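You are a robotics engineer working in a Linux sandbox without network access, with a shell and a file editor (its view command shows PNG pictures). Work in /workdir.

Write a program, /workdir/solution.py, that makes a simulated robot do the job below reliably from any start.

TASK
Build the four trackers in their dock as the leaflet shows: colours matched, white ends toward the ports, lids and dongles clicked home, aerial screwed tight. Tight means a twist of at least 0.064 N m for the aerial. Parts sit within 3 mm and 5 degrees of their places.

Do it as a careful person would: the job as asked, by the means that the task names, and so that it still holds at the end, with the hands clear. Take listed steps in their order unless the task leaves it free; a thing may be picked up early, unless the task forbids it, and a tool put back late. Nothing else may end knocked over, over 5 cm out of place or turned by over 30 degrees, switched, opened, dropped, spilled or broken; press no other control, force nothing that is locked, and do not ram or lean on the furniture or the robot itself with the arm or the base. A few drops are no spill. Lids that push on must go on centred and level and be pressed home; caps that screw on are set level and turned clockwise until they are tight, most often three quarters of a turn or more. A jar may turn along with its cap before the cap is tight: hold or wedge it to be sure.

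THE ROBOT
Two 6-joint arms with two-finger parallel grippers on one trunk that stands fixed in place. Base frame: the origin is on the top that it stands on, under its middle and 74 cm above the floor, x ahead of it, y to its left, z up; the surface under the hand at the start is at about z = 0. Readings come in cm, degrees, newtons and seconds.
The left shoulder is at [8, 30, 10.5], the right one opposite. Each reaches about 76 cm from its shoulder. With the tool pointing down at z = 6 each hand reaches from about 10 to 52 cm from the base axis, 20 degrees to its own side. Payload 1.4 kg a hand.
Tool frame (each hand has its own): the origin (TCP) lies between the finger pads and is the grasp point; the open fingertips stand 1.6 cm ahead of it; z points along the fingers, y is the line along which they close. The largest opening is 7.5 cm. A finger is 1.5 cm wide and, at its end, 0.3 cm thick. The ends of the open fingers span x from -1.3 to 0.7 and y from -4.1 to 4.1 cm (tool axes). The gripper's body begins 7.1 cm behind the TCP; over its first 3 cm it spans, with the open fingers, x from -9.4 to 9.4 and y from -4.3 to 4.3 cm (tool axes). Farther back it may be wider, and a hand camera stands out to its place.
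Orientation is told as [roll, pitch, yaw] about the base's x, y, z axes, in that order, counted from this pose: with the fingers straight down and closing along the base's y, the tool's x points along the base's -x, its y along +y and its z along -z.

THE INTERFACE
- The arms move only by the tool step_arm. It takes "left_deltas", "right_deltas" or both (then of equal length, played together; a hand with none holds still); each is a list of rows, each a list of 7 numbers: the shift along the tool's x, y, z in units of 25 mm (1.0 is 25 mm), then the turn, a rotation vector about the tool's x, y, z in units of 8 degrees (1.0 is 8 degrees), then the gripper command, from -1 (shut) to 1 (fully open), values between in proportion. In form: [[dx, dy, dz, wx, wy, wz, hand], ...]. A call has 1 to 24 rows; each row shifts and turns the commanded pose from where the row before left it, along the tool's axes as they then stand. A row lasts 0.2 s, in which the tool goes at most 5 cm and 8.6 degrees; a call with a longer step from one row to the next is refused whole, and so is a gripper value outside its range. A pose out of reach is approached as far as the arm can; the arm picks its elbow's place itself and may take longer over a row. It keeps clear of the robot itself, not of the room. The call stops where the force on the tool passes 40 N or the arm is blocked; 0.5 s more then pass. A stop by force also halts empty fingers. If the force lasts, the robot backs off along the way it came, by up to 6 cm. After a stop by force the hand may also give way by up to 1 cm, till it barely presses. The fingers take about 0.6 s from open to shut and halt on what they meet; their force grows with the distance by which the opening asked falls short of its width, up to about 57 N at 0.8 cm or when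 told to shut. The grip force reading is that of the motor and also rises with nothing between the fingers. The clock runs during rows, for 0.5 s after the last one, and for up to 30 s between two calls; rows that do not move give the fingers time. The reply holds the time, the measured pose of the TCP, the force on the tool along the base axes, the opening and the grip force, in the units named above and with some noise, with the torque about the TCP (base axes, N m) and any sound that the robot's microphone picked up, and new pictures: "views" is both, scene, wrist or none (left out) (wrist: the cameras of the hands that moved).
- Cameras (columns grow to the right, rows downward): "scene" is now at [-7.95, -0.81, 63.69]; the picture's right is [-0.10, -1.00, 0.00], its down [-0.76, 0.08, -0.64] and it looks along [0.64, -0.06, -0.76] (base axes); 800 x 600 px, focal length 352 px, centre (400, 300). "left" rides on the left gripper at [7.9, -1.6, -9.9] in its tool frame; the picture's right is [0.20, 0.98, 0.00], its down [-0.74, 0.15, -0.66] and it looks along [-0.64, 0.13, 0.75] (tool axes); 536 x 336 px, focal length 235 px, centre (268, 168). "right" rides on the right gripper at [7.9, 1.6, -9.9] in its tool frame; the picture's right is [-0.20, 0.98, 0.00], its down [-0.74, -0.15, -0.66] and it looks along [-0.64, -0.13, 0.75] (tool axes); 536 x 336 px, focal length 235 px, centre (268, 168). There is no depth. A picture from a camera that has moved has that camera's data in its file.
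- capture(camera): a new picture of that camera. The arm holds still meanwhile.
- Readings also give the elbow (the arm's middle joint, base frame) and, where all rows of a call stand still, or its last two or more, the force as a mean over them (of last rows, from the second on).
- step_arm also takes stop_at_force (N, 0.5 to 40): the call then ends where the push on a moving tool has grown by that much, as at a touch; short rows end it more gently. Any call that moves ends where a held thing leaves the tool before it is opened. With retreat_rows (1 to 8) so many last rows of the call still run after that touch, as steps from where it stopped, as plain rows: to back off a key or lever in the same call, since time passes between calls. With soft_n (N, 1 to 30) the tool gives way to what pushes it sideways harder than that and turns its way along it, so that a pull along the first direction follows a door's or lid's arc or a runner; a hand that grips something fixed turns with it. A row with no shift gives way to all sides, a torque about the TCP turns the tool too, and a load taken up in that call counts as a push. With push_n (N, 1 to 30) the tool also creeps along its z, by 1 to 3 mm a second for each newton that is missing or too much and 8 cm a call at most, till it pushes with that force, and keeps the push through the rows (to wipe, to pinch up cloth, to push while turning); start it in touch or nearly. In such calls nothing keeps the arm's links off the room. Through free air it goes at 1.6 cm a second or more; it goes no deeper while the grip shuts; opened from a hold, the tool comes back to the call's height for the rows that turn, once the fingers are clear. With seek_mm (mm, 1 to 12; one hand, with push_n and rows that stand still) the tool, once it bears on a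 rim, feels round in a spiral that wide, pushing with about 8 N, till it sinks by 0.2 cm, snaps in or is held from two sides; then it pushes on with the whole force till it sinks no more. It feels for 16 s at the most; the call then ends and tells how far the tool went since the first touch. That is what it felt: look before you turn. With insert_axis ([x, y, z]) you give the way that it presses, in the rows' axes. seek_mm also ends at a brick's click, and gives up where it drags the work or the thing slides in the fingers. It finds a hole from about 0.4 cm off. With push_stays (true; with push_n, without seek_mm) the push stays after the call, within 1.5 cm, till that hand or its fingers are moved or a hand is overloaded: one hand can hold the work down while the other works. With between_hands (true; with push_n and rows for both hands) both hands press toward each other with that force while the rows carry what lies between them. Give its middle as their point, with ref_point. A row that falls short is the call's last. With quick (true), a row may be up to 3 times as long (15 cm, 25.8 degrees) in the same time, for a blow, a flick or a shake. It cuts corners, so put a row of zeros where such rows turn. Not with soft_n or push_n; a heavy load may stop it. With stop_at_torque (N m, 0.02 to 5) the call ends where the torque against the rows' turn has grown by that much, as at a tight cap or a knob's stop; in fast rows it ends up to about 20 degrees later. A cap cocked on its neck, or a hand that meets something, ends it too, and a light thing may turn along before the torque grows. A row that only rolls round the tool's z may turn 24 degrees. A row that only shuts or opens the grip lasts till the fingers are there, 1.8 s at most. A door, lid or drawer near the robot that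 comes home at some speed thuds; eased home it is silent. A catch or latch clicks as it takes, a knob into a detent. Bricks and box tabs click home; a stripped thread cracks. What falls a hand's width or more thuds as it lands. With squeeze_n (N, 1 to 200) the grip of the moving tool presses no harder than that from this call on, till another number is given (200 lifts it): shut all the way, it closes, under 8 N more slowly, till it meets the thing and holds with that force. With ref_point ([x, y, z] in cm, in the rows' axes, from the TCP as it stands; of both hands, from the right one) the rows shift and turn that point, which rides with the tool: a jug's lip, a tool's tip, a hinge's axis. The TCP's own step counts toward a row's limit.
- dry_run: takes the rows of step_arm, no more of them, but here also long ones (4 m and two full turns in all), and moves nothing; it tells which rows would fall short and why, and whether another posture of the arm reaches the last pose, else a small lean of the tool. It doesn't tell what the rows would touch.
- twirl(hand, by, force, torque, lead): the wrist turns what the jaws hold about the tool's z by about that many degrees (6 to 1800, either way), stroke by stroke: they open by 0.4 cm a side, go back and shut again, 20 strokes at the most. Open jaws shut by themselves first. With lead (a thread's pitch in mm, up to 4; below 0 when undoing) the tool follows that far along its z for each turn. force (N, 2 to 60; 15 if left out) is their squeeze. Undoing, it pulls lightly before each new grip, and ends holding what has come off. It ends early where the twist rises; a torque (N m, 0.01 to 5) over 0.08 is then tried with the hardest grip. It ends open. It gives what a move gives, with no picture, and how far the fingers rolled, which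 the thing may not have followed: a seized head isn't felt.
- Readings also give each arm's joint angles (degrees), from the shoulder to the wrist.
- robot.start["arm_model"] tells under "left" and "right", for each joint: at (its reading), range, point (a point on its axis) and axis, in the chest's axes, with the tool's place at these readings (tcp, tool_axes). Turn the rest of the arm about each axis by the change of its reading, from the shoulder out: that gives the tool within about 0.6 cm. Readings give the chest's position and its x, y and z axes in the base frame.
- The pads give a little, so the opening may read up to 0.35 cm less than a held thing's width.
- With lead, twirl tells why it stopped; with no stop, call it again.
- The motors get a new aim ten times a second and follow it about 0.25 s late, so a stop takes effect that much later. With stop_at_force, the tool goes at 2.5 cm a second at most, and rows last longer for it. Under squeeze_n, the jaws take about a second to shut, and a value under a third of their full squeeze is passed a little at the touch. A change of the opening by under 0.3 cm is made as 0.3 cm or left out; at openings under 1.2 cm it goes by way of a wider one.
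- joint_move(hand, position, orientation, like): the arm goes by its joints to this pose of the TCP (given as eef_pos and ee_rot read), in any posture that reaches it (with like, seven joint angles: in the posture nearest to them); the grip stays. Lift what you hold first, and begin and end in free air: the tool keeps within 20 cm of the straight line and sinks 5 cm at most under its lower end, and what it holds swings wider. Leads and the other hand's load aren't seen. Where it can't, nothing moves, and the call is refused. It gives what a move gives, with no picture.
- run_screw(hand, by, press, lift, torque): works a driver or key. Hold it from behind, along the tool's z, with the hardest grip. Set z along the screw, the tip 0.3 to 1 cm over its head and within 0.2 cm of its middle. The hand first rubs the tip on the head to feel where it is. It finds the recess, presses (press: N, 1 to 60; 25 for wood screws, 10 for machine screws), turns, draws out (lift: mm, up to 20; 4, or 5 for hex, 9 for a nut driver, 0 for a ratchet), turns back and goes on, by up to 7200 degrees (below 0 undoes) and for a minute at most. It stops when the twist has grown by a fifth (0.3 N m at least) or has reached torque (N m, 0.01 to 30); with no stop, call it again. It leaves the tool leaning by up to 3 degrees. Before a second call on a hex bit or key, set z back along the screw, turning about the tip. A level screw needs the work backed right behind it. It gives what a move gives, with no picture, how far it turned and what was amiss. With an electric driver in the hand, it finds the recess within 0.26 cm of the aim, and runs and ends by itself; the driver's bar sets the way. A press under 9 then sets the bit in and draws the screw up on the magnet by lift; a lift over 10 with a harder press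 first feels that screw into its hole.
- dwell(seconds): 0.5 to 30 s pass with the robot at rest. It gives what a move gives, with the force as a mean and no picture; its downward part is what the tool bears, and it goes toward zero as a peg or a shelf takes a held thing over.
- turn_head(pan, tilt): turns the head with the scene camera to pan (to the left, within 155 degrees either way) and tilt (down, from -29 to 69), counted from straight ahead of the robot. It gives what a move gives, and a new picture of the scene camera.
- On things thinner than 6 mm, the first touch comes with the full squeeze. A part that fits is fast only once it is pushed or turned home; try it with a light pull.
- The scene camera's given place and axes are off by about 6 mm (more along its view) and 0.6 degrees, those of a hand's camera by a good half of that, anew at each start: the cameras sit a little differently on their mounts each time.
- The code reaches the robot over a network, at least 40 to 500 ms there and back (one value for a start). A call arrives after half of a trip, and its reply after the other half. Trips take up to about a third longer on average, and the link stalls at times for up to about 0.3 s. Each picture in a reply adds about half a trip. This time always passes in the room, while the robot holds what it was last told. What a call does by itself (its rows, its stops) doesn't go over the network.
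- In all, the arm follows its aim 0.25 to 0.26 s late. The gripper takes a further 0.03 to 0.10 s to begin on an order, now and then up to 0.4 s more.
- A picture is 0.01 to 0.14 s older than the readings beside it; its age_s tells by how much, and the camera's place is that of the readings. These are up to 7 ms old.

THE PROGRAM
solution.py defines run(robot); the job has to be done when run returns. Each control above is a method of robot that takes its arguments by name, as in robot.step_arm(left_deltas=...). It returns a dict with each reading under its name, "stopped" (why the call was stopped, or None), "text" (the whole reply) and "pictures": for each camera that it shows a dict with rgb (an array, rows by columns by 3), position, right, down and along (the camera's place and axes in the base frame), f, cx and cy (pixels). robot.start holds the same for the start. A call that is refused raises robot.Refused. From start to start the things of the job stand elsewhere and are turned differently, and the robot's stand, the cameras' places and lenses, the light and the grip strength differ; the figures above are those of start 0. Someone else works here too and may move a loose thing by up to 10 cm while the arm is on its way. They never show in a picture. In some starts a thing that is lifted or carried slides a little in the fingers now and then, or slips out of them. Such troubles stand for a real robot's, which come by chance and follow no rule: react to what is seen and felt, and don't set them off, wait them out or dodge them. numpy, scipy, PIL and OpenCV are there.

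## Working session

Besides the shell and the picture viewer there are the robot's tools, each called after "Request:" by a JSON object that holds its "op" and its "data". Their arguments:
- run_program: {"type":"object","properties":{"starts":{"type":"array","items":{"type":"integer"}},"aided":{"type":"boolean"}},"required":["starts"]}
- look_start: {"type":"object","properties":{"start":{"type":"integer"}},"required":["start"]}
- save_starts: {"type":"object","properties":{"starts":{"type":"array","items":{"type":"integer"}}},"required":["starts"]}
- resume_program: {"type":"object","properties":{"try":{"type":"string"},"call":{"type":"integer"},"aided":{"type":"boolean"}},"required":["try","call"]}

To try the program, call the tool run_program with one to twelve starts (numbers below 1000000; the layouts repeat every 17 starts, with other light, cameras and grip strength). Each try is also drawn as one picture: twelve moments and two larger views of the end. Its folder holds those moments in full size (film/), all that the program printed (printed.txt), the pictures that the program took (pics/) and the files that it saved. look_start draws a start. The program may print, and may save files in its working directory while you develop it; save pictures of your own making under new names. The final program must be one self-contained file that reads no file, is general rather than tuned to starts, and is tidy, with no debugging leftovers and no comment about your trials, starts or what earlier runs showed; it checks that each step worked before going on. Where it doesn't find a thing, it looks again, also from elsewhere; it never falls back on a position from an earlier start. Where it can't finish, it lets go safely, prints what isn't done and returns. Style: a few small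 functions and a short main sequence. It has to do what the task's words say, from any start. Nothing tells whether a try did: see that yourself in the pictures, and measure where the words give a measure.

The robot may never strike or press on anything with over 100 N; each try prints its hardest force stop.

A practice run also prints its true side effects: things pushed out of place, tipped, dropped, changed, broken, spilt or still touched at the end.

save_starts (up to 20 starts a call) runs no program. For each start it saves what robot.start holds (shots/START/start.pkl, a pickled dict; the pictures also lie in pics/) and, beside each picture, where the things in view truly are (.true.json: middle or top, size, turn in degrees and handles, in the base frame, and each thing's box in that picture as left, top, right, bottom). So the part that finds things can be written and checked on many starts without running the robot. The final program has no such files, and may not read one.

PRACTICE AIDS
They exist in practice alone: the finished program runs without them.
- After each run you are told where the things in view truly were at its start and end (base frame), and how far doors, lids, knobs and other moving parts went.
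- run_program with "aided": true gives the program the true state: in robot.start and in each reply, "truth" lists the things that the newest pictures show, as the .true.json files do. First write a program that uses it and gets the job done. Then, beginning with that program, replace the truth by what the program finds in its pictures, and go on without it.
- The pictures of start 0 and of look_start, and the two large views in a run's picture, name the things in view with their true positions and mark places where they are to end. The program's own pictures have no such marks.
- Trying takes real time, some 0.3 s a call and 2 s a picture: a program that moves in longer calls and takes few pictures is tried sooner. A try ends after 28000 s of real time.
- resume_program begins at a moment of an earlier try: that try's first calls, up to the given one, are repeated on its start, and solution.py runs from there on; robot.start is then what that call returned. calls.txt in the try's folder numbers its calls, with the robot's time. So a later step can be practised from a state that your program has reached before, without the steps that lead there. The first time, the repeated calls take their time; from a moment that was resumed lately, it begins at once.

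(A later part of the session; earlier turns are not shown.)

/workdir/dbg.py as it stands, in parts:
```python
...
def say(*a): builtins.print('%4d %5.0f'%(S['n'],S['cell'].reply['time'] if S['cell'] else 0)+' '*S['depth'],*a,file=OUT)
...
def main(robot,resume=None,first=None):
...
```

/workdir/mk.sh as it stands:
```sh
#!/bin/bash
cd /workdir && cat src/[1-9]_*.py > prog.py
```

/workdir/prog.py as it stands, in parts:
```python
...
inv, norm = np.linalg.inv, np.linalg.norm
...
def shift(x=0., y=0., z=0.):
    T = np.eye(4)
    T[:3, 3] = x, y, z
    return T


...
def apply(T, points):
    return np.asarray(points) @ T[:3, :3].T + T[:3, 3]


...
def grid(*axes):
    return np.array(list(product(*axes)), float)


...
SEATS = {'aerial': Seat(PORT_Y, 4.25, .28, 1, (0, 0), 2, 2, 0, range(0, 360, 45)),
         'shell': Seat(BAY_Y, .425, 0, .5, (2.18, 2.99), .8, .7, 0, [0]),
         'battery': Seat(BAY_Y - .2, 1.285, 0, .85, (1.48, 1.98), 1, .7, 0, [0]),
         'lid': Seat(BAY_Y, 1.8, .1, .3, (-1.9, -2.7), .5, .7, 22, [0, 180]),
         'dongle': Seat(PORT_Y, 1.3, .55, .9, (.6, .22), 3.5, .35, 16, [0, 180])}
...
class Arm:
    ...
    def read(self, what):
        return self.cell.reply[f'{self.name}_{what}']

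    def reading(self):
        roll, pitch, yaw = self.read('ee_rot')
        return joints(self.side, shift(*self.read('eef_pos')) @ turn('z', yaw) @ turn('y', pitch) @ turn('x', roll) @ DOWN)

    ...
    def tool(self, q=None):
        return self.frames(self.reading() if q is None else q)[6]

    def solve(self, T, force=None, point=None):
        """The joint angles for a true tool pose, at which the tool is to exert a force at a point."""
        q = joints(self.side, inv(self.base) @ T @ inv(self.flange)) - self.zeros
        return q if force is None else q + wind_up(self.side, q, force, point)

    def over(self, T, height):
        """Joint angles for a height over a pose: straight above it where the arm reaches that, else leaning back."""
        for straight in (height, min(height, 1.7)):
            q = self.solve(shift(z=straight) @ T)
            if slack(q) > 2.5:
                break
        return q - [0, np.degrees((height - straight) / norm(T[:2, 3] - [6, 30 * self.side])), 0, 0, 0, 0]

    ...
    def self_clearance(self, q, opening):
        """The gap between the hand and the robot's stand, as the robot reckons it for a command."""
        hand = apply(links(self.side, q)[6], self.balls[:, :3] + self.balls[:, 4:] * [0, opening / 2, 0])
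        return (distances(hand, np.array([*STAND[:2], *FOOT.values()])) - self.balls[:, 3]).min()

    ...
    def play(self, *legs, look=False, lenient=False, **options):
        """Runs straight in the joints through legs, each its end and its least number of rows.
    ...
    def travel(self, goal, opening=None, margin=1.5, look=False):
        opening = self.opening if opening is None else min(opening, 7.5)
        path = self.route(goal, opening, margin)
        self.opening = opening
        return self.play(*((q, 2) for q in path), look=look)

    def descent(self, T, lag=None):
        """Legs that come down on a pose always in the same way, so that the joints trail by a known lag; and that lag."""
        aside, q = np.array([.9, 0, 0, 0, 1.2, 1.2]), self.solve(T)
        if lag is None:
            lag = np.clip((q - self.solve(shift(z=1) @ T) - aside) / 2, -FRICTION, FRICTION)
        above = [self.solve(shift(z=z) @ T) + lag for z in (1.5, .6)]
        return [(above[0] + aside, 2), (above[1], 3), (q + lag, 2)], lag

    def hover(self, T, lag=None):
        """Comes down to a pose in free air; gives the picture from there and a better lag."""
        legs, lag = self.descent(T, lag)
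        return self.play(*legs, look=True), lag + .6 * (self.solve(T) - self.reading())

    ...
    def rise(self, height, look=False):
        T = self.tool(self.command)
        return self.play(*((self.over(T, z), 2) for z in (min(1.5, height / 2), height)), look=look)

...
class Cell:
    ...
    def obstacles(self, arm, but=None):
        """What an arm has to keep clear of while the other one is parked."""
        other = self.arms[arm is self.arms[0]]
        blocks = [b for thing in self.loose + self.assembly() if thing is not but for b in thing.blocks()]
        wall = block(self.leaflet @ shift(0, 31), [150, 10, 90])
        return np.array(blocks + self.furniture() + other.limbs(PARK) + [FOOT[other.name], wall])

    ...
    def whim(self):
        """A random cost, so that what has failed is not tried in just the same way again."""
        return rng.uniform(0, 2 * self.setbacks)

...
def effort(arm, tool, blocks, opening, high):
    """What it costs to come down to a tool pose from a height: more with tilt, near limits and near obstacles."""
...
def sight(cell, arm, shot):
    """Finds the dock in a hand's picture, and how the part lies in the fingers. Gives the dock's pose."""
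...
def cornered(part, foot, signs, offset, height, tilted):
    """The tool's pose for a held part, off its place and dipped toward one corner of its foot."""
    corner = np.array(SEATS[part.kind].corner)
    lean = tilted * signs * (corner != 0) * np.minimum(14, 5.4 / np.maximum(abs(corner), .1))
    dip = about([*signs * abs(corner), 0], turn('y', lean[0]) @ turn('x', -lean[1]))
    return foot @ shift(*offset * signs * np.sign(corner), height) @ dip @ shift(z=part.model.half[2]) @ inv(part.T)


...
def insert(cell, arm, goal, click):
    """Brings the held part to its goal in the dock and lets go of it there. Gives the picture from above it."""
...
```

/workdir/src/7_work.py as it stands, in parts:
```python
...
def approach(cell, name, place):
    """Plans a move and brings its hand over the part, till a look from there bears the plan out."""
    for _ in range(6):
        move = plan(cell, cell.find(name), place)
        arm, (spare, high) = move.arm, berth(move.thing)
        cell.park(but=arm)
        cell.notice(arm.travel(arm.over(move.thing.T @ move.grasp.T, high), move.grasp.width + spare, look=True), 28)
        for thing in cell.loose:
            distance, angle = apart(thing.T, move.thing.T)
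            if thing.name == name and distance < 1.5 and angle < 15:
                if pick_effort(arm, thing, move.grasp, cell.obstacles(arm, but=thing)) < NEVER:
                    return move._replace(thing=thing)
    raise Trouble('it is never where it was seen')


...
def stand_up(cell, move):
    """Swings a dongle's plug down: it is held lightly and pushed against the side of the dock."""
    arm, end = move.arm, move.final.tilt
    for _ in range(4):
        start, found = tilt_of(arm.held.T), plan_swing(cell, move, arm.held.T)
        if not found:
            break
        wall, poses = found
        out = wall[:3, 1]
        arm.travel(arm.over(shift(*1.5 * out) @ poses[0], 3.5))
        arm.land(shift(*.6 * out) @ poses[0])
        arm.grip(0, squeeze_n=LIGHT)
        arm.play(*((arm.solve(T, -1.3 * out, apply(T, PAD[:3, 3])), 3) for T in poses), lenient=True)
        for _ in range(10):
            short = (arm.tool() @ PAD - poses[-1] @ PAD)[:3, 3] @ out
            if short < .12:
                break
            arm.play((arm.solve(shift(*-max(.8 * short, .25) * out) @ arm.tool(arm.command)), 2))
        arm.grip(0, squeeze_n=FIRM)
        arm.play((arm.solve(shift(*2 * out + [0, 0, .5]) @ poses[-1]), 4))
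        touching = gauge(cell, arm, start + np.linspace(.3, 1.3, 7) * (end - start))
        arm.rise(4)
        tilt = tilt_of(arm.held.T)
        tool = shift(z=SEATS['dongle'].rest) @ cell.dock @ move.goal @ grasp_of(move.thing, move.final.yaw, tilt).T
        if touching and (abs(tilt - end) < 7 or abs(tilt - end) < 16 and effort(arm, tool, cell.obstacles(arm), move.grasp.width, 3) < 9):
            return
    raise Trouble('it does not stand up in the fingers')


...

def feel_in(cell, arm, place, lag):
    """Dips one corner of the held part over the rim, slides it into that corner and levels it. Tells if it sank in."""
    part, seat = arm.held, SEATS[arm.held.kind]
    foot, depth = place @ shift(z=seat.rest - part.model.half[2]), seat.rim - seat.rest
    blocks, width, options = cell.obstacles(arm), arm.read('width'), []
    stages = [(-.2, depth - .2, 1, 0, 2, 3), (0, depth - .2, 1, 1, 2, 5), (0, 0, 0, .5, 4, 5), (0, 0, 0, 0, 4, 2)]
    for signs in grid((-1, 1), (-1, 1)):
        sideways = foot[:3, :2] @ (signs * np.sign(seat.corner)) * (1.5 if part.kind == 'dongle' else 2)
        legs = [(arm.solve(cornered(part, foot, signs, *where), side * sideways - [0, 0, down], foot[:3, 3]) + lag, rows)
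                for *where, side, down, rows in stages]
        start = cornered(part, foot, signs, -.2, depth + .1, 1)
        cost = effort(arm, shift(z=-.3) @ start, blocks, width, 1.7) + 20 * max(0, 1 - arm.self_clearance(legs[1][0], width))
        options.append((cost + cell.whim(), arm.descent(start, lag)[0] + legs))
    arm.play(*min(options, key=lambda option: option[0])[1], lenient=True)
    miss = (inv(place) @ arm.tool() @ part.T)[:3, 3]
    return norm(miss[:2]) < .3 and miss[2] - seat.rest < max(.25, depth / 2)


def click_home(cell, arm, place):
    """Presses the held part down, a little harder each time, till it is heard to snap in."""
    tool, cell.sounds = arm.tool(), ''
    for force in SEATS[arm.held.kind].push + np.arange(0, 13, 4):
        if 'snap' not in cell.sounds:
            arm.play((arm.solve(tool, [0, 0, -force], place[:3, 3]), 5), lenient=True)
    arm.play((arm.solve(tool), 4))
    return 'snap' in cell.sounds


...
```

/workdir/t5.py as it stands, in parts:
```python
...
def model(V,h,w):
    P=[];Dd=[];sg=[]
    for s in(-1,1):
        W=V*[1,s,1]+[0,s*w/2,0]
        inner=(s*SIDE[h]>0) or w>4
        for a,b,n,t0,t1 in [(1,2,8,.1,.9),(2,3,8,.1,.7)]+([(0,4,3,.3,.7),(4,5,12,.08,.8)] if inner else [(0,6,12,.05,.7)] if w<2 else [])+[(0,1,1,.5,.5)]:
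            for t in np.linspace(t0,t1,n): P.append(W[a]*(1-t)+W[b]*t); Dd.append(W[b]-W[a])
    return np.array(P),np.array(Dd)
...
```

Request:
{"op": "resume_program", "data": {"try": "033_start1", "call": 364, "aided": true}}

```text
start 1: the program ran to its end; ended at 1442 s after 161 calls; force stops 0; side effects: dock dongle green is still touched; picture: runs/037_start1/film.png
truly, at the start (base frame, cm): charging dock middle [22.2, -8.9, 1.8], turned 170.0 degrees; red tracker shell middle [54.4, 41.6, 1.0], turned -157.0 degrees; battery middle [34.2, 36.0, 0.8], turned -62.0 degrees; yellow tracker shell middle [19.8, 27.1, 1.0], turned -114.0 degrees; battery middle [20.9, 18.6, 0.8], turned -157.0 degrees; green tracker shell middle [12.2, 6.7, 1.0], turned 64.0 degrees; battery middle [26.2, 11.5, 0.8], turned 133.0 degrees; blue tracker shell middle [35.7, 5.6, 1.0], turned -55.0 degrees; battery middle [33.9, 27.1, 0.8], turned -3.0 degrees; tracker lid middle [44.8, -6.9, 0.7], turned 114.0 degrees; red dongle middle [45.7, -22.6, 0.6], turned 63.0 degrees; tracker lid middle [22.7, -29.9, 0.7], turned 110.0 degrees; yellow dongle middle [49.7, -34.8, 0.6], turned -80.0 degrees; tracker lid middle [43.4, -15.4, 0.7], turned -45.0 degrees; green dongle middle [47.4, -29.6, 0.6], turned -100.0 degrees; tracker lid middle [60.2, -29.1, 0.7], turned 122.0 degrees
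truly, at the end (base frame, cm): charging dock middle [22.2, -8.9, 1.8], turned 170.0 degrees; red tracker shell middle [33.0, -8.6, 3.0], turned 170.0 degrees; yellow tracker shell middle [26.1, -7.4, 3.0], turned 170.0 degrees; green tracker shell middle [19.2, -6.2, 3.0], turned 170.0 degrees; blue tracker shell middle [12.3, -4.9, 3.0], turned 170.0 degrees; tracker lid middle [12.3, -4.9, 4.3], turned 170.0 degrees; tracker lid middle [26.1, -7.4, 4.3], turned -10.0 degrees; tracker lid middle [19.2, -6.2, 4.3], turned 170.0 degrees; green dongle middle [18.1, -13.5, 5.5], turned -10.0 degrees; tracker lid middle [33.0, -8.6, 4.3], turned 170.0 degrees; blue dongle middle [11.2, -11.5, 3.8], turned -10.0 degrees; aerial middle [21.5, -13.3, 6.9], turned -83.0 degrees; leaflet middle [60.9, -0.5, 13.3], turned -92.0 degrees
calls 525 fitted 14 real 338s
```

```bash
cd /workdir && cut -c1-210 $(ls -d runs/* | tail -1)/o.txt | sed 's/  */ /g' | tail -n +7
```

```text
 382 1016 gauge 0.93 mm [-0.2, -18.4, 13.0] deg [-66.3, -0.2, 0.2] true-est in dock [-0.4, -0.8, -0.1] tilt 1/1 im2 held [0.29 0.02 3.26] tilt -0
 384 1022 sight 0.82 mm [-0.0, -0.0, -0.1] deg [-0.1, -0.0, 0.0] true-est in dock [-0.5, -0.2, 0.1] tilt 1/0 im3 
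 384 1022 circle
 390 1044 (0.17, 0) OUT [2.0, -0.2, 1.1] [2.0, -0.1, 0.8] [3.3, -0.1, 0.8] [1.3, -7.7, 0.8]
 398 1068 (0, 0.17) OUT [0.5, 1.6, 0.7] [0.2, 1.8, 0.5] [-0.1, 1.7, 0.5] [-0.1, 0.1, -2.1]
 406 1092 (-0.2, 0) OUT [-2.2, -1.3, 0.6] [-2.3, -1.3, 0.5] [-2.7, -1.1, 0.5] [-0.3, -2.6, 0.3]
 414 1116 (0, -0.17) OUT [0.5, -2.2, 0.4] [0.9, -2.3, 0.2] [0.8, -2.5, 0.2] [0.5, -2.3, 0.3]
 422 1140 (0.13, 0.13) OUT [1.4, 1.9, 0.7] [1.7, 1.5, 0.4] [1.7, 1.5, 0.4] [2.5, 1.4, 0.4]
 430 1164 (-0.17, -0.13) OUT [-2.0, -1.7, 0.5] [-1.8, -1.9, 0.5] [-1.7, -1.8, 0.5] [-2.0, -2.0, 0.5]
 432 1166 nutate
 437 1183 (0.17, 0) IN [1.9, 0.4, 0.9] [1.2, 0.7, 0.8] [-1.9, -3.1, -3.6]
 445 1207 (0, 0.17) OUT [-0.3, 2.1, 0.8] [-0.5, 2.3, 0.3] [-0.4, 2.4, 0.3] [-0.4, 2.4, 0.2]
 453 1231 (-0.2, 0) OUT [-1.3, 0.5, 0.5] [-2.0, 0.4, 0.4] [-1.7, 0.5, 0.4] [-1.7, 0.5, 0.5]
 461 1255 (0, -0.17) OUT [-0.2, -1.4, 0.3] [-1.1, -1.1, 0.3] [-0.9, -1.3, 0.3] [-0.7, -1.4, 0.3]
 469 1279 (0.13, 0.13) OUT [1.4, 2.4, 0.5] [1.1, 2.6, 0.3] [-0.3, -0.4, 0.1] [-0.8, -0.9, 0.2]
 477 1303 (-0.17, -0.13) OUT [-2.0, -0.2, 0.3] [-2.4, -0.4, 0.0] [-2.2, -0.3, -0.1] [-2.4, -0.4, -0.1]
 479 1305 twist
 485 1327 (0.17, 0) OUT [2.3, 0.5, 0.3] [2.1, 0.0, -0.1] [2.2, -2.8, -0.1] [2.2, -3.1, -0.1]
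 493 1352 (0, 0.17) OUT [0.8, 2.2, -0.1] [0.2, 1.0, -0.0] [1.1, -2.3, -0.3] [0.9, -3.0, -0.1]
 501 1376 (-0.2, 0) IN [-1.6, -0.8, 0.6] [-1.4, -1.8, 0.3] [-1.0, -4.4, -2.3] [-0.7, -3.2, -4.5]
 509 1400 (0, -0.17) OUT [1.2, -2.9, -0.0] [0.9, -2.7, -0.1] [1.3, -3.5, -0.4] [1.3, -3.6, -0.3]
 517 1424 (0.13, 0.13) OUT [2.7, 1.8, 0.3] [2.2, 1.7, -0.0] [2.5, 1.4, 0.0] [3.7, 0.6, -0.1]
 523 1439 (-0.17, -0.13) IN [-0.7, -3.9, -1.9] [-1.2, -3.3, -4.9]
 525 1442 END real 338s
```

```bash
cd /workdir; cat > e1.py <<'E'
import sys
sys.path.insert(0, '/workdir')
import dbg, prog
from dbg import *
def trial(cell,arm,goal,signs,stages,off=.2):
    part,seat=arm.held,SEATS[arm.held.kind]; lag=None; dock=cell.dock
    for _ in range(2):
        shot,lag=arm.hover(shift(z=seat.rim+.7)@dock@goal@inv(arm.held.T),lag); dock=prog.sight(cell,arm,shot)
    part=arm.held; place=dock@goal; foot,depth=place@shift(z=seat.rest-part.model.half[2]),seat.rim-seat.rest; signs=np.array(signs)
    def where():
        T=inv(foot@shift(z=depth))@arm.tool()@part.T; c=apply(T,[*signs*np.abs(seat.corner),-part.model.half[2]])
        return np.round((c-[*signs*np.abs(seat.corner),0])*[*signs,1]*10,1).tolist()
    arm.play(*arm.descent(cornered(part,foot,signs,-off,depth+.1,1),lag)[0]); o=[where()]
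    for g in stages(depth):
        arm.play(*[(arm.solve(cornered(part,foot,signs,*w),foot[:3,:3]@[*(signs*np.sign(seat.corner)*[sx,sy]),-down],foot[:3,3])+lag,rows) for *w,sx,sy,down,rows in g],lenient=True); o.append(where())
    say(signs,'IN ' if o[-1][2]<-2 else 'OUT',*o)
    arm.play((arm.reading(),2)); arm.rise(seat.rim+1.5)
def exp(cell,arm,goal,click):
    prog.sight(cell, arm, arm.travel(arm.over(cell.dock @ goal @ inv(arm.held.T), 3.4), look=True))
    def alt(S,N,n=2): return lambda d:[[(-.2,d-.2,1,0,0,N,3)]]+[[(0,d-.2,1,S,0,N,4),(0,d-.2,1,S,0,N,1),(0,d-.2,1,0,0,N,2),(0,d-.2,1,0,S,N,4),(0,d-.2,1,0,S,N,1),(0,d-.2,1,0,0,N,2)]]*n+[[(0,d-.2,0,.7,.7,3,5),(0,0,0,0,0,4,2)]]
    V={'2.5/2':alt(2.5,2),'3.5/2.5':alt(3.5,2.5)}
    for n,v in V.items():
        say(n)
        for signs in((-1,1),(-1,-1))*3+((1,1),): trial(cell,arm,goal,signs,v)
    raise SystemExit
prog.insert=exp
def run(robot):
    dbg.main(robot, resume='/workdir/runs/033_start1/ck/364.pkl')
E
cp e1.py solution.py
```

```text
(no output)
```

Request:
{"op": "resume_program", "data": {"try": "033_start1", "call": 364, "aided": true}}

```text
start 1: the program ran to its end; ended at 1313 s after 146 calls; force stops 0; side effects: dock dongle green is still touched; picture: runs/038_start1/film.png
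truly, at the start (base frame, cm): charging dock middle [22.2, -8.9, 1.8], turned 170.0 degrees; red tracker shell middle [54.4, 41.6, 1.0], turned -157.0 degrees; battery middle [34.2, 36.0, 0.8], turned -62.0 degrees; yellow tracker shell middle [19.8, 27.1, 1.0], turned -114.0 degrees; battery middle [20.9, 18.6, 0.8], turned -157.0 degrees; green tracker shell middle [12.2, 6.7, 1.0], turned 64.0 degrees; battery middle [26.2, 11.5, 0.8], turned 133.0 degrees; blue tracker shell middle [35.7, 5.6, 1.0], turned -55.0 degrees; battery middle [33.9, 27.1, 0.8], turned -3.0 degrees; tracker lid middle [44.8, -6.9, 0.7], turned 114.0 degrees; red dongle middle [45.7, -22.6, 0.6], turned 63.0 degrees; tracker lid middle [22.7, -29.9, 0.7], turned 110.0 degrees; yellow dongle middle [49.7, -34.8, 0.6], turned -80.0 degrees; tracker lid middle [43.4, -15.4, 0.7], turned -45.0 degrees; green dongle middle [47.4, -29.6, 0.6], turned -100.0 degrees; tracker lid middle [60.2, -29.1, 0.7], turned 122.0 degrees
truly, at the end (base frame, cm): charging dock middle [22.2, -8.9, 1.8], turned 170.0 degrees; red tracker shell middle [33.0, -8.6, 3.0], turned 170.0 degrees; yellow tracker shell middle [26.1, -7.4, 3.0], turned 170.0 degrees; green tracker shell middle [19.2, -6.2, 3.0], turned 170.0 degrees; blue tracker shell middle [12.3, -4.9, 3.0], turned 170.0 degrees; tracker lid middle [12.3, -4.9, 4.3], turned 170.0 degrees; tracker lid middle [26.1, -7.4, 4.3], turned -10.0 degrees; tracker lid middle [19.2, -6.2, 4.3], turned 170.0 degrees; green dongle middle [18.1, -12.7, 6.3], turned -10.0 degrees; tracker lid middle [33.0, -8.6, 4.3], turned 170.0 degrees; blue dongle middle [11.2, -11.5, 3.8], turned -10.0 degrees; aerial middle [21.5, -13.3, 6.9], turned -83.0 degrees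; leaflet middle [60.9, -0.5, 13.3], turned -92.0 degrees
calls 510 fitted 14 real 243s
```

```bash
cd /workdir && cut -c1-210 $(ls -d runs/* | tail -1)/o.txt | sed 's/  */ /g' | tail -n +7 | grep -v ' sight'; grep ' sight' $(ls -d runs/* | tail -1)/o.txt | tail -3
```

```text
 382 1015 gauge 0.86 mm [-0.2, -18.6, 13.1] deg [-65.0, -0.2, 0.2] true-est in dock [-0.4, -0.5, -0.1] tilt 0/2 im2 held [0.33 0.02 3.27] tilt 1
 384 1021 2.5/2
 391 1040 [-1 1] OUT [-2.9, -2.2, 1.2] [-2.7, -1.7, 0.2] [-1.5, -1.3, 0.2] [-0.7, -1.1, 0.1] [-1.7, -0.7, 0.9]
 400 1061 [-1 -1] IN [-1.4, -2.4, -0.1] [-1.5, -2.0, -0.3] [-0.9, -1.8, -0.4] [-0.7, 0.6, -2.0] [0.3, 1.0, -4.0]
 409 1082 [-1 1] IN [-3.2, -1.3, 1.8] [-2.0, -0.6, 0.5] [0.8, -1.3, -1.0] [0.4, -1.2, -0.9] [0.3, -0.4, -2.6]
 418 1102 [-1 -1] IN [-1.6, -0.5, -0.3] [-1.1, -0.6, -1.9] [0.4, -1.0, -2.6] [0.6, -0.9, -2.7] [0.5, -0.1, -3.8]
 427 1123 [-1 1] OUT [-1.8, -2.2, 0.0] [-1.3, -1.0, -1.1] [-0.7, -1.1, -0.9] [-1.2, -1.3, -1.1] [-1.3, -0.1, -0.1]
 436 1144 [-1 -1] IN [-0.9, -2.7, 0.0] [-0.8, -1.6, -0.9] [0.4, -0.1, -2.5] [0.6, -0.1, -2.6] [0.6, 0.4, -4.8]
 445 1165 [1 1] IN [-1.2, -0.8, 0.7] [-1.3, -1.2, 0.1] [-0.6, -1.7, -1.6] [-1.0, -1.7, -1.7] [-0.9, 0.5, -3.4]
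 447 1168 3.5/2.5
 454 1186 [-1 1] IN [-2.6, -2.8, 2.3] [-2.3, -1.2, -1.3] [0.1, -1.0, -1.6] [0.5, -0.9, -1.7] [0.3, 0.4, -4.1]
 463 1207 [-1 -1] IN [-2.4, -1.8, 0.2] [-1.4, -0.3, -2.2] [0.7, -0.9, -3.0] [0.3, -0.7, -3.2] [0.2, 0.1, -4.2]
 472 1228 [-1 1] IN [-2.9, -1.5, 1.5] [-2.4, 0.2, -0.6] [-0.0, -1.4, -1.7] [-0.2, -1.0, -2.2] [0.1, 0.1, -4.9]
 481 1248 [-1 -1] IN [-1.9, -1.7, 0.3] [-1.5, -0.5, -1.5] [0.3, -1.2, -3.1] [-0.2, -1.1, -3.1] [-0.3, -0.4, -3.8]
 490 1269 [-1 1] IN [-2.1, -0.4, 1.2] [-1.6, 0.2, -0.5] [0.7, -0.2, -0.7] [0.6, -0.8, -1.8] [0.3, 0.3, -4.7]
 499 1290 [-1 -1] IN [-1.5, -2.0, 1.7] [-0.9, -0.2, -1.7] [0.0, -0.9, -1.8] [0.4, -1.3, -3.0] [0.3, -0.4, -3.5]
 508 1311 [1 1] OUT [-0.5, -0.8, 1.7] [-0.1, 0.6, -0.4] [0.2, 0.5, -0.4] [0.1, 0.6, -0.4] [-0.1, 2.1, -0.8]
 510 1313 END real 243s
 494  1277   sight 0.88  mm [0.0, -0.0, 0.0] deg [-0.2, -0.1, 0.0] true-est in dock [-1.0, -0.0, 1.6] tilt 1/0 im29 
 502  1295   sight 0.88  mm [0.1, 0.1, 0.0] deg [0.2, -0.0, -0.0] true-est in dock [-1.0, 0.5, 1.1] tilt 1/1 im30 
 503  1297   sight 1.00  mm [-0.1, 0.0, -0.1] deg [-0.0, 0.0, -0.0] true-est in dock [-1.2, 0.6, 1.8] tilt 1/0 im31 
```

```bash
cd /workdir && export OMP_NUM_THREADS=1 && python3 - <<'E'
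s=open('src/7_work.py').read(); a=s.index('def feel_in('); b=s.index('def click_home(')
s=s[:a]+'''def feel_in(cell, arm, place, lag):
    """Dips one corner of the held part over the rim, works it into that corner and levels it. Tells if it sank in.

    The pushes go along x and y by turns: a slanting one would stick on the first wall that it meets.
    """
    part, seat = arm.held, SEATS[arm.held.kind]
    foot, depth = place @ shift(z=seat.rest - part.model.half[2]), seat.rim - seat.rest
    blocks, width, options = cell.obstacles(arm), arm.read('width'), []
    pushes = [(3.5, 0, 4), (3.5, 0, 1), (0, 0, 2), (0, 3.5, 4), (0, 3.5, 1), (0, 0, 2)] * 2 * any(seat.corner)
    stages = [(-.25, depth - .2, 1, [0, 0, -2.5], 3), *((0, depth - .2, 1, [x, y, -2.5], rows) for x, y, rows in pushes),
              (0, depth - .2, 0, [.7, .7, -3], 5), (0, 0, 0, [0, 0, -4], 3)]
    for signs in grid((-1, 1), (-1, 1)):
        axes = foot[:3, :3] * [*signs * np.sign(seat.corner), 1]
        legs = [(arm.solve(cornered(part, foot, signs, *where), axes @ force, foot[:3, 3]) + lag, rows)
                for *where, force, rows in stages]
        start, room = cornered(part, foot, signs, -.25, depth + .1, 1), min(arm.self_clearance(q, width) for q, _ in legs[:7])
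        cost = effort(arm, shift(z=-.3) @ start, blocks, width, 1.7) + 20 * max(0, .5 - room)
        options.append((cost + cell.whim(), arm.descent(start, lag)[0] + legs))
    arm.play(*min(options, key=lambda option: option[0])[1], lenient=True)
    miss = (inv(place) @ arm.tool() @ part.T)[:3, 3]
    return norm(miss[:2]) < .3 and miss[2] - seat.rest < max(.25, depth / 2)


'''+s[b:]
s=s.replace('''    for _ in range(4):
        lag = None''','''    for _ in range(6):
        lag = None''')
open('src/7_work.py','w').write(s)
E
./mk.sh; (python3 tp3.py 0 1 2 3 4 5 6 7 8 > v/p1.txt & python3 tp3.py 9 10 11 12 13 14 15 16 > v/p2.txt; wait); cat v/p1.txt v/p2.txt | cut -c1-330
```

```text
0 16s r0(0) | l0(3) l-16(2) r8(3) r-16(5) | r0(0) r-8(2) l8(3) L0(0)+r0(0) | r0(0) r8(1) r-16(2) R24(8)+r0(0) | R-105(7)+r-66>0(5) r78>0(12) r66>0(5) r66>0(5) |
1 16s r0(0) | l0(0) r0(0) l-8(1) l-16(2) | l0(0) l0(0) l-8(1) l-16(2) | r0(0) r0(0) r-8(1) r-38(14) | r66>0(5) r66>0(5) r66>0(5) R-105(7)+r-66>0(5) |
2 14s R0(0)+l0(0) | l0(0) l-8(1) l0(0) l0(0) | l0(0) l0(0) l0(0) l-16(4) | l0(0) l0(0) l-8(1) R-8(1)+l0(0) | l66>0(5) l-66>0(12) l66>-8(5) l78>-8(7) |
  FAIL ('shell', 'yellow') [-12.4   0.6   1. ] -127 the left arm found no clear way
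    [[  0. -25.  76.  65.  90.   0.]
 [146.  28.  95.  70. 126. -67.]] [array([32., 30., 40.]), array([-13.,   1.,   7.])] [5.673 0.035] False [23, 18]
  FAIL ('dongle', 'yellow') [ 66.6 -32.4   0.7] 144 no arm can bring it to its place
    ends 160 [('r', 270, 0, -57, 0), ('r', 270, 0, -66, 2), ('r', 270, 0, -78, 5), ('r', 270, 0, -90, 7), ('r', 450, 0, 57, 0)]
    near [(0.5, 'rack'), (17.2, 'dongle'), (25.7, 'dongle')] leaf [ 37.1 -11.    0.7] dock [ 10.7 -47.9  -1.8]
3 20s r-38(14) | r-24(6) !!the left arm found no  l0(0) r0(0) | r0(0) r0(0) r-8(2) L8(1)+r0(0) | r0(0) r0(0) r-8(1) r-16(5) | r66>0(5) !!no arm can bring it to r-90>0(7) r66>0(5) |
4 17s r8(2) | r-24(6) r0(0) l8(1) r16(8) | r8(1) r-16(2) l-16(2) l-8(1) | r0(0) r0(0) r0(0) r0(0) | R-105(7)+r66>0(5) R120(17)+r66>0(5) r-78>0(6) r-78>-8(6) |
5 14s r0(0) | L0(0)+r0(0) r0(0) r-8(1) r-8(2) | r0(0) r-8(1) L0(0)+r0(0) l-16(2) | r0(0) r0(0) r0(0) r0(0) | r66>-16(6) r66>-16(6) absent R-120(14)+r66>-8(5) |
  FAIL ('dongle', 'yellow') [ 47.2 -24.5   0.6] 76 no arm can bring it to its place
    ends 56 [('r', 90, 0, 57, 0), ('r', 90, 0, 66, 2), ('r', 90, 0, 78, 5), ('r', 90, 0, 90, 7), ('r', 270, 0, -57, 0)]
    near [(20.2, 'dongle'), (31.7, 'rack')] leaf [ 4.5 -4.5  0.6] dock [ 2.4 14.8 -1.9]
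     right 270,-90:16/4/-0.5/-0.5 270,-105:40/30/-1.1/-1.1 270,-120:63/53/-1.2/-1.1
6 15s r-8(1) | r-16(2) L0(0)+r0(0) l-24(6) r0(0) | r0(0) r0(0) r-8(1) l-16(2) | r0(0) r0(0) r0(0) r-8(1) | r-78>0(6) R-105(7)+r66>0(5) !!no arm can bring it to r78>-8(9) |
  FAIL ('dongle', 'yellow') [ 65.1 -25.3   0.6] 102 no arm can bring it to its place
    ends 72 [('r', 270, 0, -57, 0), ('r', 270, 0, -66, 2), ('r', 270, 0, -78, 5), ('r', 270, 0, -90, 7), ('r', 450, 0, 57, 0)]
    near [(6.1, 'rack'), (16.1, 'dongle')] leaf [30.8 -7.4  0.6] dock [-35.1 -12.1  -1.9]
7 14s r-24(6) | l-8(1) r0(0) r0(0) L0(0)+r0(0) | r0(0) l0(0) r8(1) r8(6) | r0(0) l0(0) r-8(1) r-16(2) | r-66>0(5) r78>0(6) !!no arm can bring it to r66>0(5) |
  FAIL ('dongle', 'red') [ 54.9 -53.9   0.6] 12 no arm can bring it to its place
    ends 72 [('r', 90, 0, 57, 0), ('r', 90, 0, 66, 2), ('r', 90, 0, 78, 4), ('r', 90, 0, 90, 7), ('r', 270, 0, -57, 0)]
    near [(12.1, 'rack')] leaf [34.1  2.7  0.6] dock [30.2 24.1 -1.9]
     right 90,120:-3/-3/-0.3/-0.3 270,-120:19/-8/-0.8/-0.5
8 15s r0(0) | L0(0)+r0(0) r0(0) L-31(9)+r0(0) l0(4) | r0(0) r-8(1) r16(6) l-24(6) | r0(0) r0(0) r0(0) r8(1) | R-105(7)+r66>0(5) r66>0(5) r-66>0(5) !!no arm can bring it to |
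  FAIL ('shell', 'green') [57.9 16.3  1. ] -117 no arm can bring it to its place
    ends 19 [('r', 0, 0, 0, 0), ('r', 0, -8, -8, 0), ('r', 0, 8, 8, 0), ('l', 270, -16, -16, 1), ('r', 0, -16, -16, 1)]
    near [(7.1, 'shell'), (13.1, 'battery'), (21.8, 'battery')] leaf [-26.4   6.8   1. ] dock [30.7 28.  -1.5]
     left 90,-24:35/21/-0.5/-0.5 90,-31:51/41/-0.5/-0.4 90,-38:63/56/-0.2/-0.1
9 14s r0(0) | l0(1) l-8(1) !!no arm can bring it to l-24(8) | l0(0) l8(1) l-16(2) L0(0)+r0(0) | r0(0) r0(0) r-8(1) r-8(1) | R-105(7)+r66>0(5) r-90>0(7) r78>0(5) r66>-8(5) |
  FAIL ('dongle', 'yellow') [ 52.7 -56.9   0.6] -28 no arm can bring it to its place
    ends 56 [('r', 90, 0, 57, 1), ('r', 90, 0, 66, 2), ('r', 90, 0, 78, 5), ('r', 90, 0, 90, 7), ('r', 270, 0, -57, 1)]
    near [(8.2, 'rack'), (18.2, 'dongle')] leaf [36.9  1.   0.6] dock [33.3 17.8 -1.9]
10 11s r-8(1) | r-16(2) L0(0)+r0(0) r0(0) r0(0) | r0(0) r-8(1) r-8(2) l-24(6) | r0(0) r0(0) r0(0) r0(0) | absent r-66>0(5) !!no arm can bring it to r66>-8(5) |
11 15s R0(1)+l0(0) | l0(0) l0(0) l-16(2) l0(0) | l0(0) l0(0) l0(0) l0(0) | l0(0) l8(3) r-31(12) R-8(1)+l0(0) | l66>8(6) l-78>0(5) l-90>0(7) l66>0(5) |
12 14s r0(0) | r0(0) r8(2) L0(0)+r0(0) L-16(2)+r0(0) | r0(0) r-16(2) r-24(7) L0(0)+r0(0) | r0(0) r0(0) r0(0) r-38(14) | r66>0(5) r-78>0(5) r66>0(5) r-90>0(7) |
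13 17s r0(0) | l0(3) r-8(1) l-8(3) r0(0) | r0(0) r0(0) r-8(2) l8(5) | r0(0) r0(0) r0(0) r-16(4) | r-66>0(11)+r8(3) R-105(8)+r-66>8(6) r78>0(9) r66>0(5) |
14 10s r0(0) | r0(0) L0(2)+r-16(2) r0(0) l-16(2) | r0(0) r0(2) r-16(4) l-16(4) | r0(0) r0(0) r-24(6) r-24(6) | r-78>0(5) r-66>-16(6) r78>-16(6) r78>-16(6) |
  FAIL ('dongle', 'green') [ 52.5 -52.9   0.6] 12 no arm can bring it to its place
    ends 40 [('r', 270, 0, -57, 0), ('r', 270, 0, -66, 2), ('r', 270, 0, -78, 5), ('r', 270, 0, -90, 7), ('r', 450, 0, 57, 0)]
    near [(11.5, 'dongle'), (22.1, 'rack'), (24.8, 'dongle')] leaf [31.9  4.   0.6] dock [-36.5 -20.2  -1.9]
     right 90,120:-2/-2/-0.5/-0.5 270,-120:35/23/-1.2/-0.8
15 13s r0(0) | r0(0) r0(0) r0(0) l-8(1) | r-8(1) r-16(3) r-24(6) l0(2) | r0(0) r0(0) r0(0) r-16(3) | r66>0(11)+r0(0) !!no arm can bring it to r-66>0(9) r66>0(5) |
  FAIL ('dongle', 'red') [ 21.1 -30.4   0.6] -63 no arm can bring it to its place
    ends 72 [('r', 90, -8, 57, 0), ('r', 90, -8, 66, 2), ('r', 90, -8, 78, 5), ('r', 90, -8, 90, 7), ('r', 270, -8, -57, 0)]
    near [(25.4, 'rack')] leaf [ 10.5 -31.4   0.6] dock [ 10.4 -11.9  -1.9]
     right 90,57:15/15/-3.4/-3.4 90,66:19/21/-3.7/-3.7 90,78:25/25/-3.7/-3.7 90,90:32/21/-2.6/-2.3 90,105:28/15/-0.5/-0.4 90,120:20/9/-0.5/-0.5 270,-57:8/10/-4.2/-4.2 270,-66:10/10/-4.3/-4.3 270,-78:1/1/-4.3/-4.3
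16 13s r0(1) | r0(0) r-8(1) r0(0) l-16(2) | r0(1) r-8(1) l-24(6) l-8(4) | r0(0) r0(0) r0(0) r-31(11) | r66>0(5) r-66>0(5) r-90>0(7) !!no arm can bring it to |
```

```bash
cd /workdir; wc -l src/*.py; ls
```

```text
  181 src/1_geometry.py
  165 src/2_things.py
  352 src/3_vision.py
  176 src/4_arm.py
  198 src/5_cell.py
  176 src/6_plan.py
  315 src/7_work.py
 1563 total
Ts.pkl
__pycache__
aer.pkl
arm.py
bund.py
cal1.pkl
cal9.pkl
dbg.py
dev.py
dev2.py
dev_solution.py
ds.py
e1.py
ex.py
ex2.py
fake.py
geo.py
kin.py
lay.py
m.py
mk.sh
mont.py
parts.py
pics
prog.py
runs
shots
sm.py
solution.py
src
start0
state1.pkl
t1.py
t2.py
t3.py
t4.py
t5.py
t6.py
t7.py
t8.py
tb.py
tb2.py
tb3.py
tc.py
td1.py
td2.py
td3.py
tp1.py
tp2.py
tp3.py
tp4.py
tv1.py
tv2.py
tv3.py
tv4.py
tv5.py
tw1.py
tw2.py
tw3.py
tw4.py
v
vis.py
z1.py
z2.py
z3.py
z4.py
z5.py
z6.py
z7.py
```

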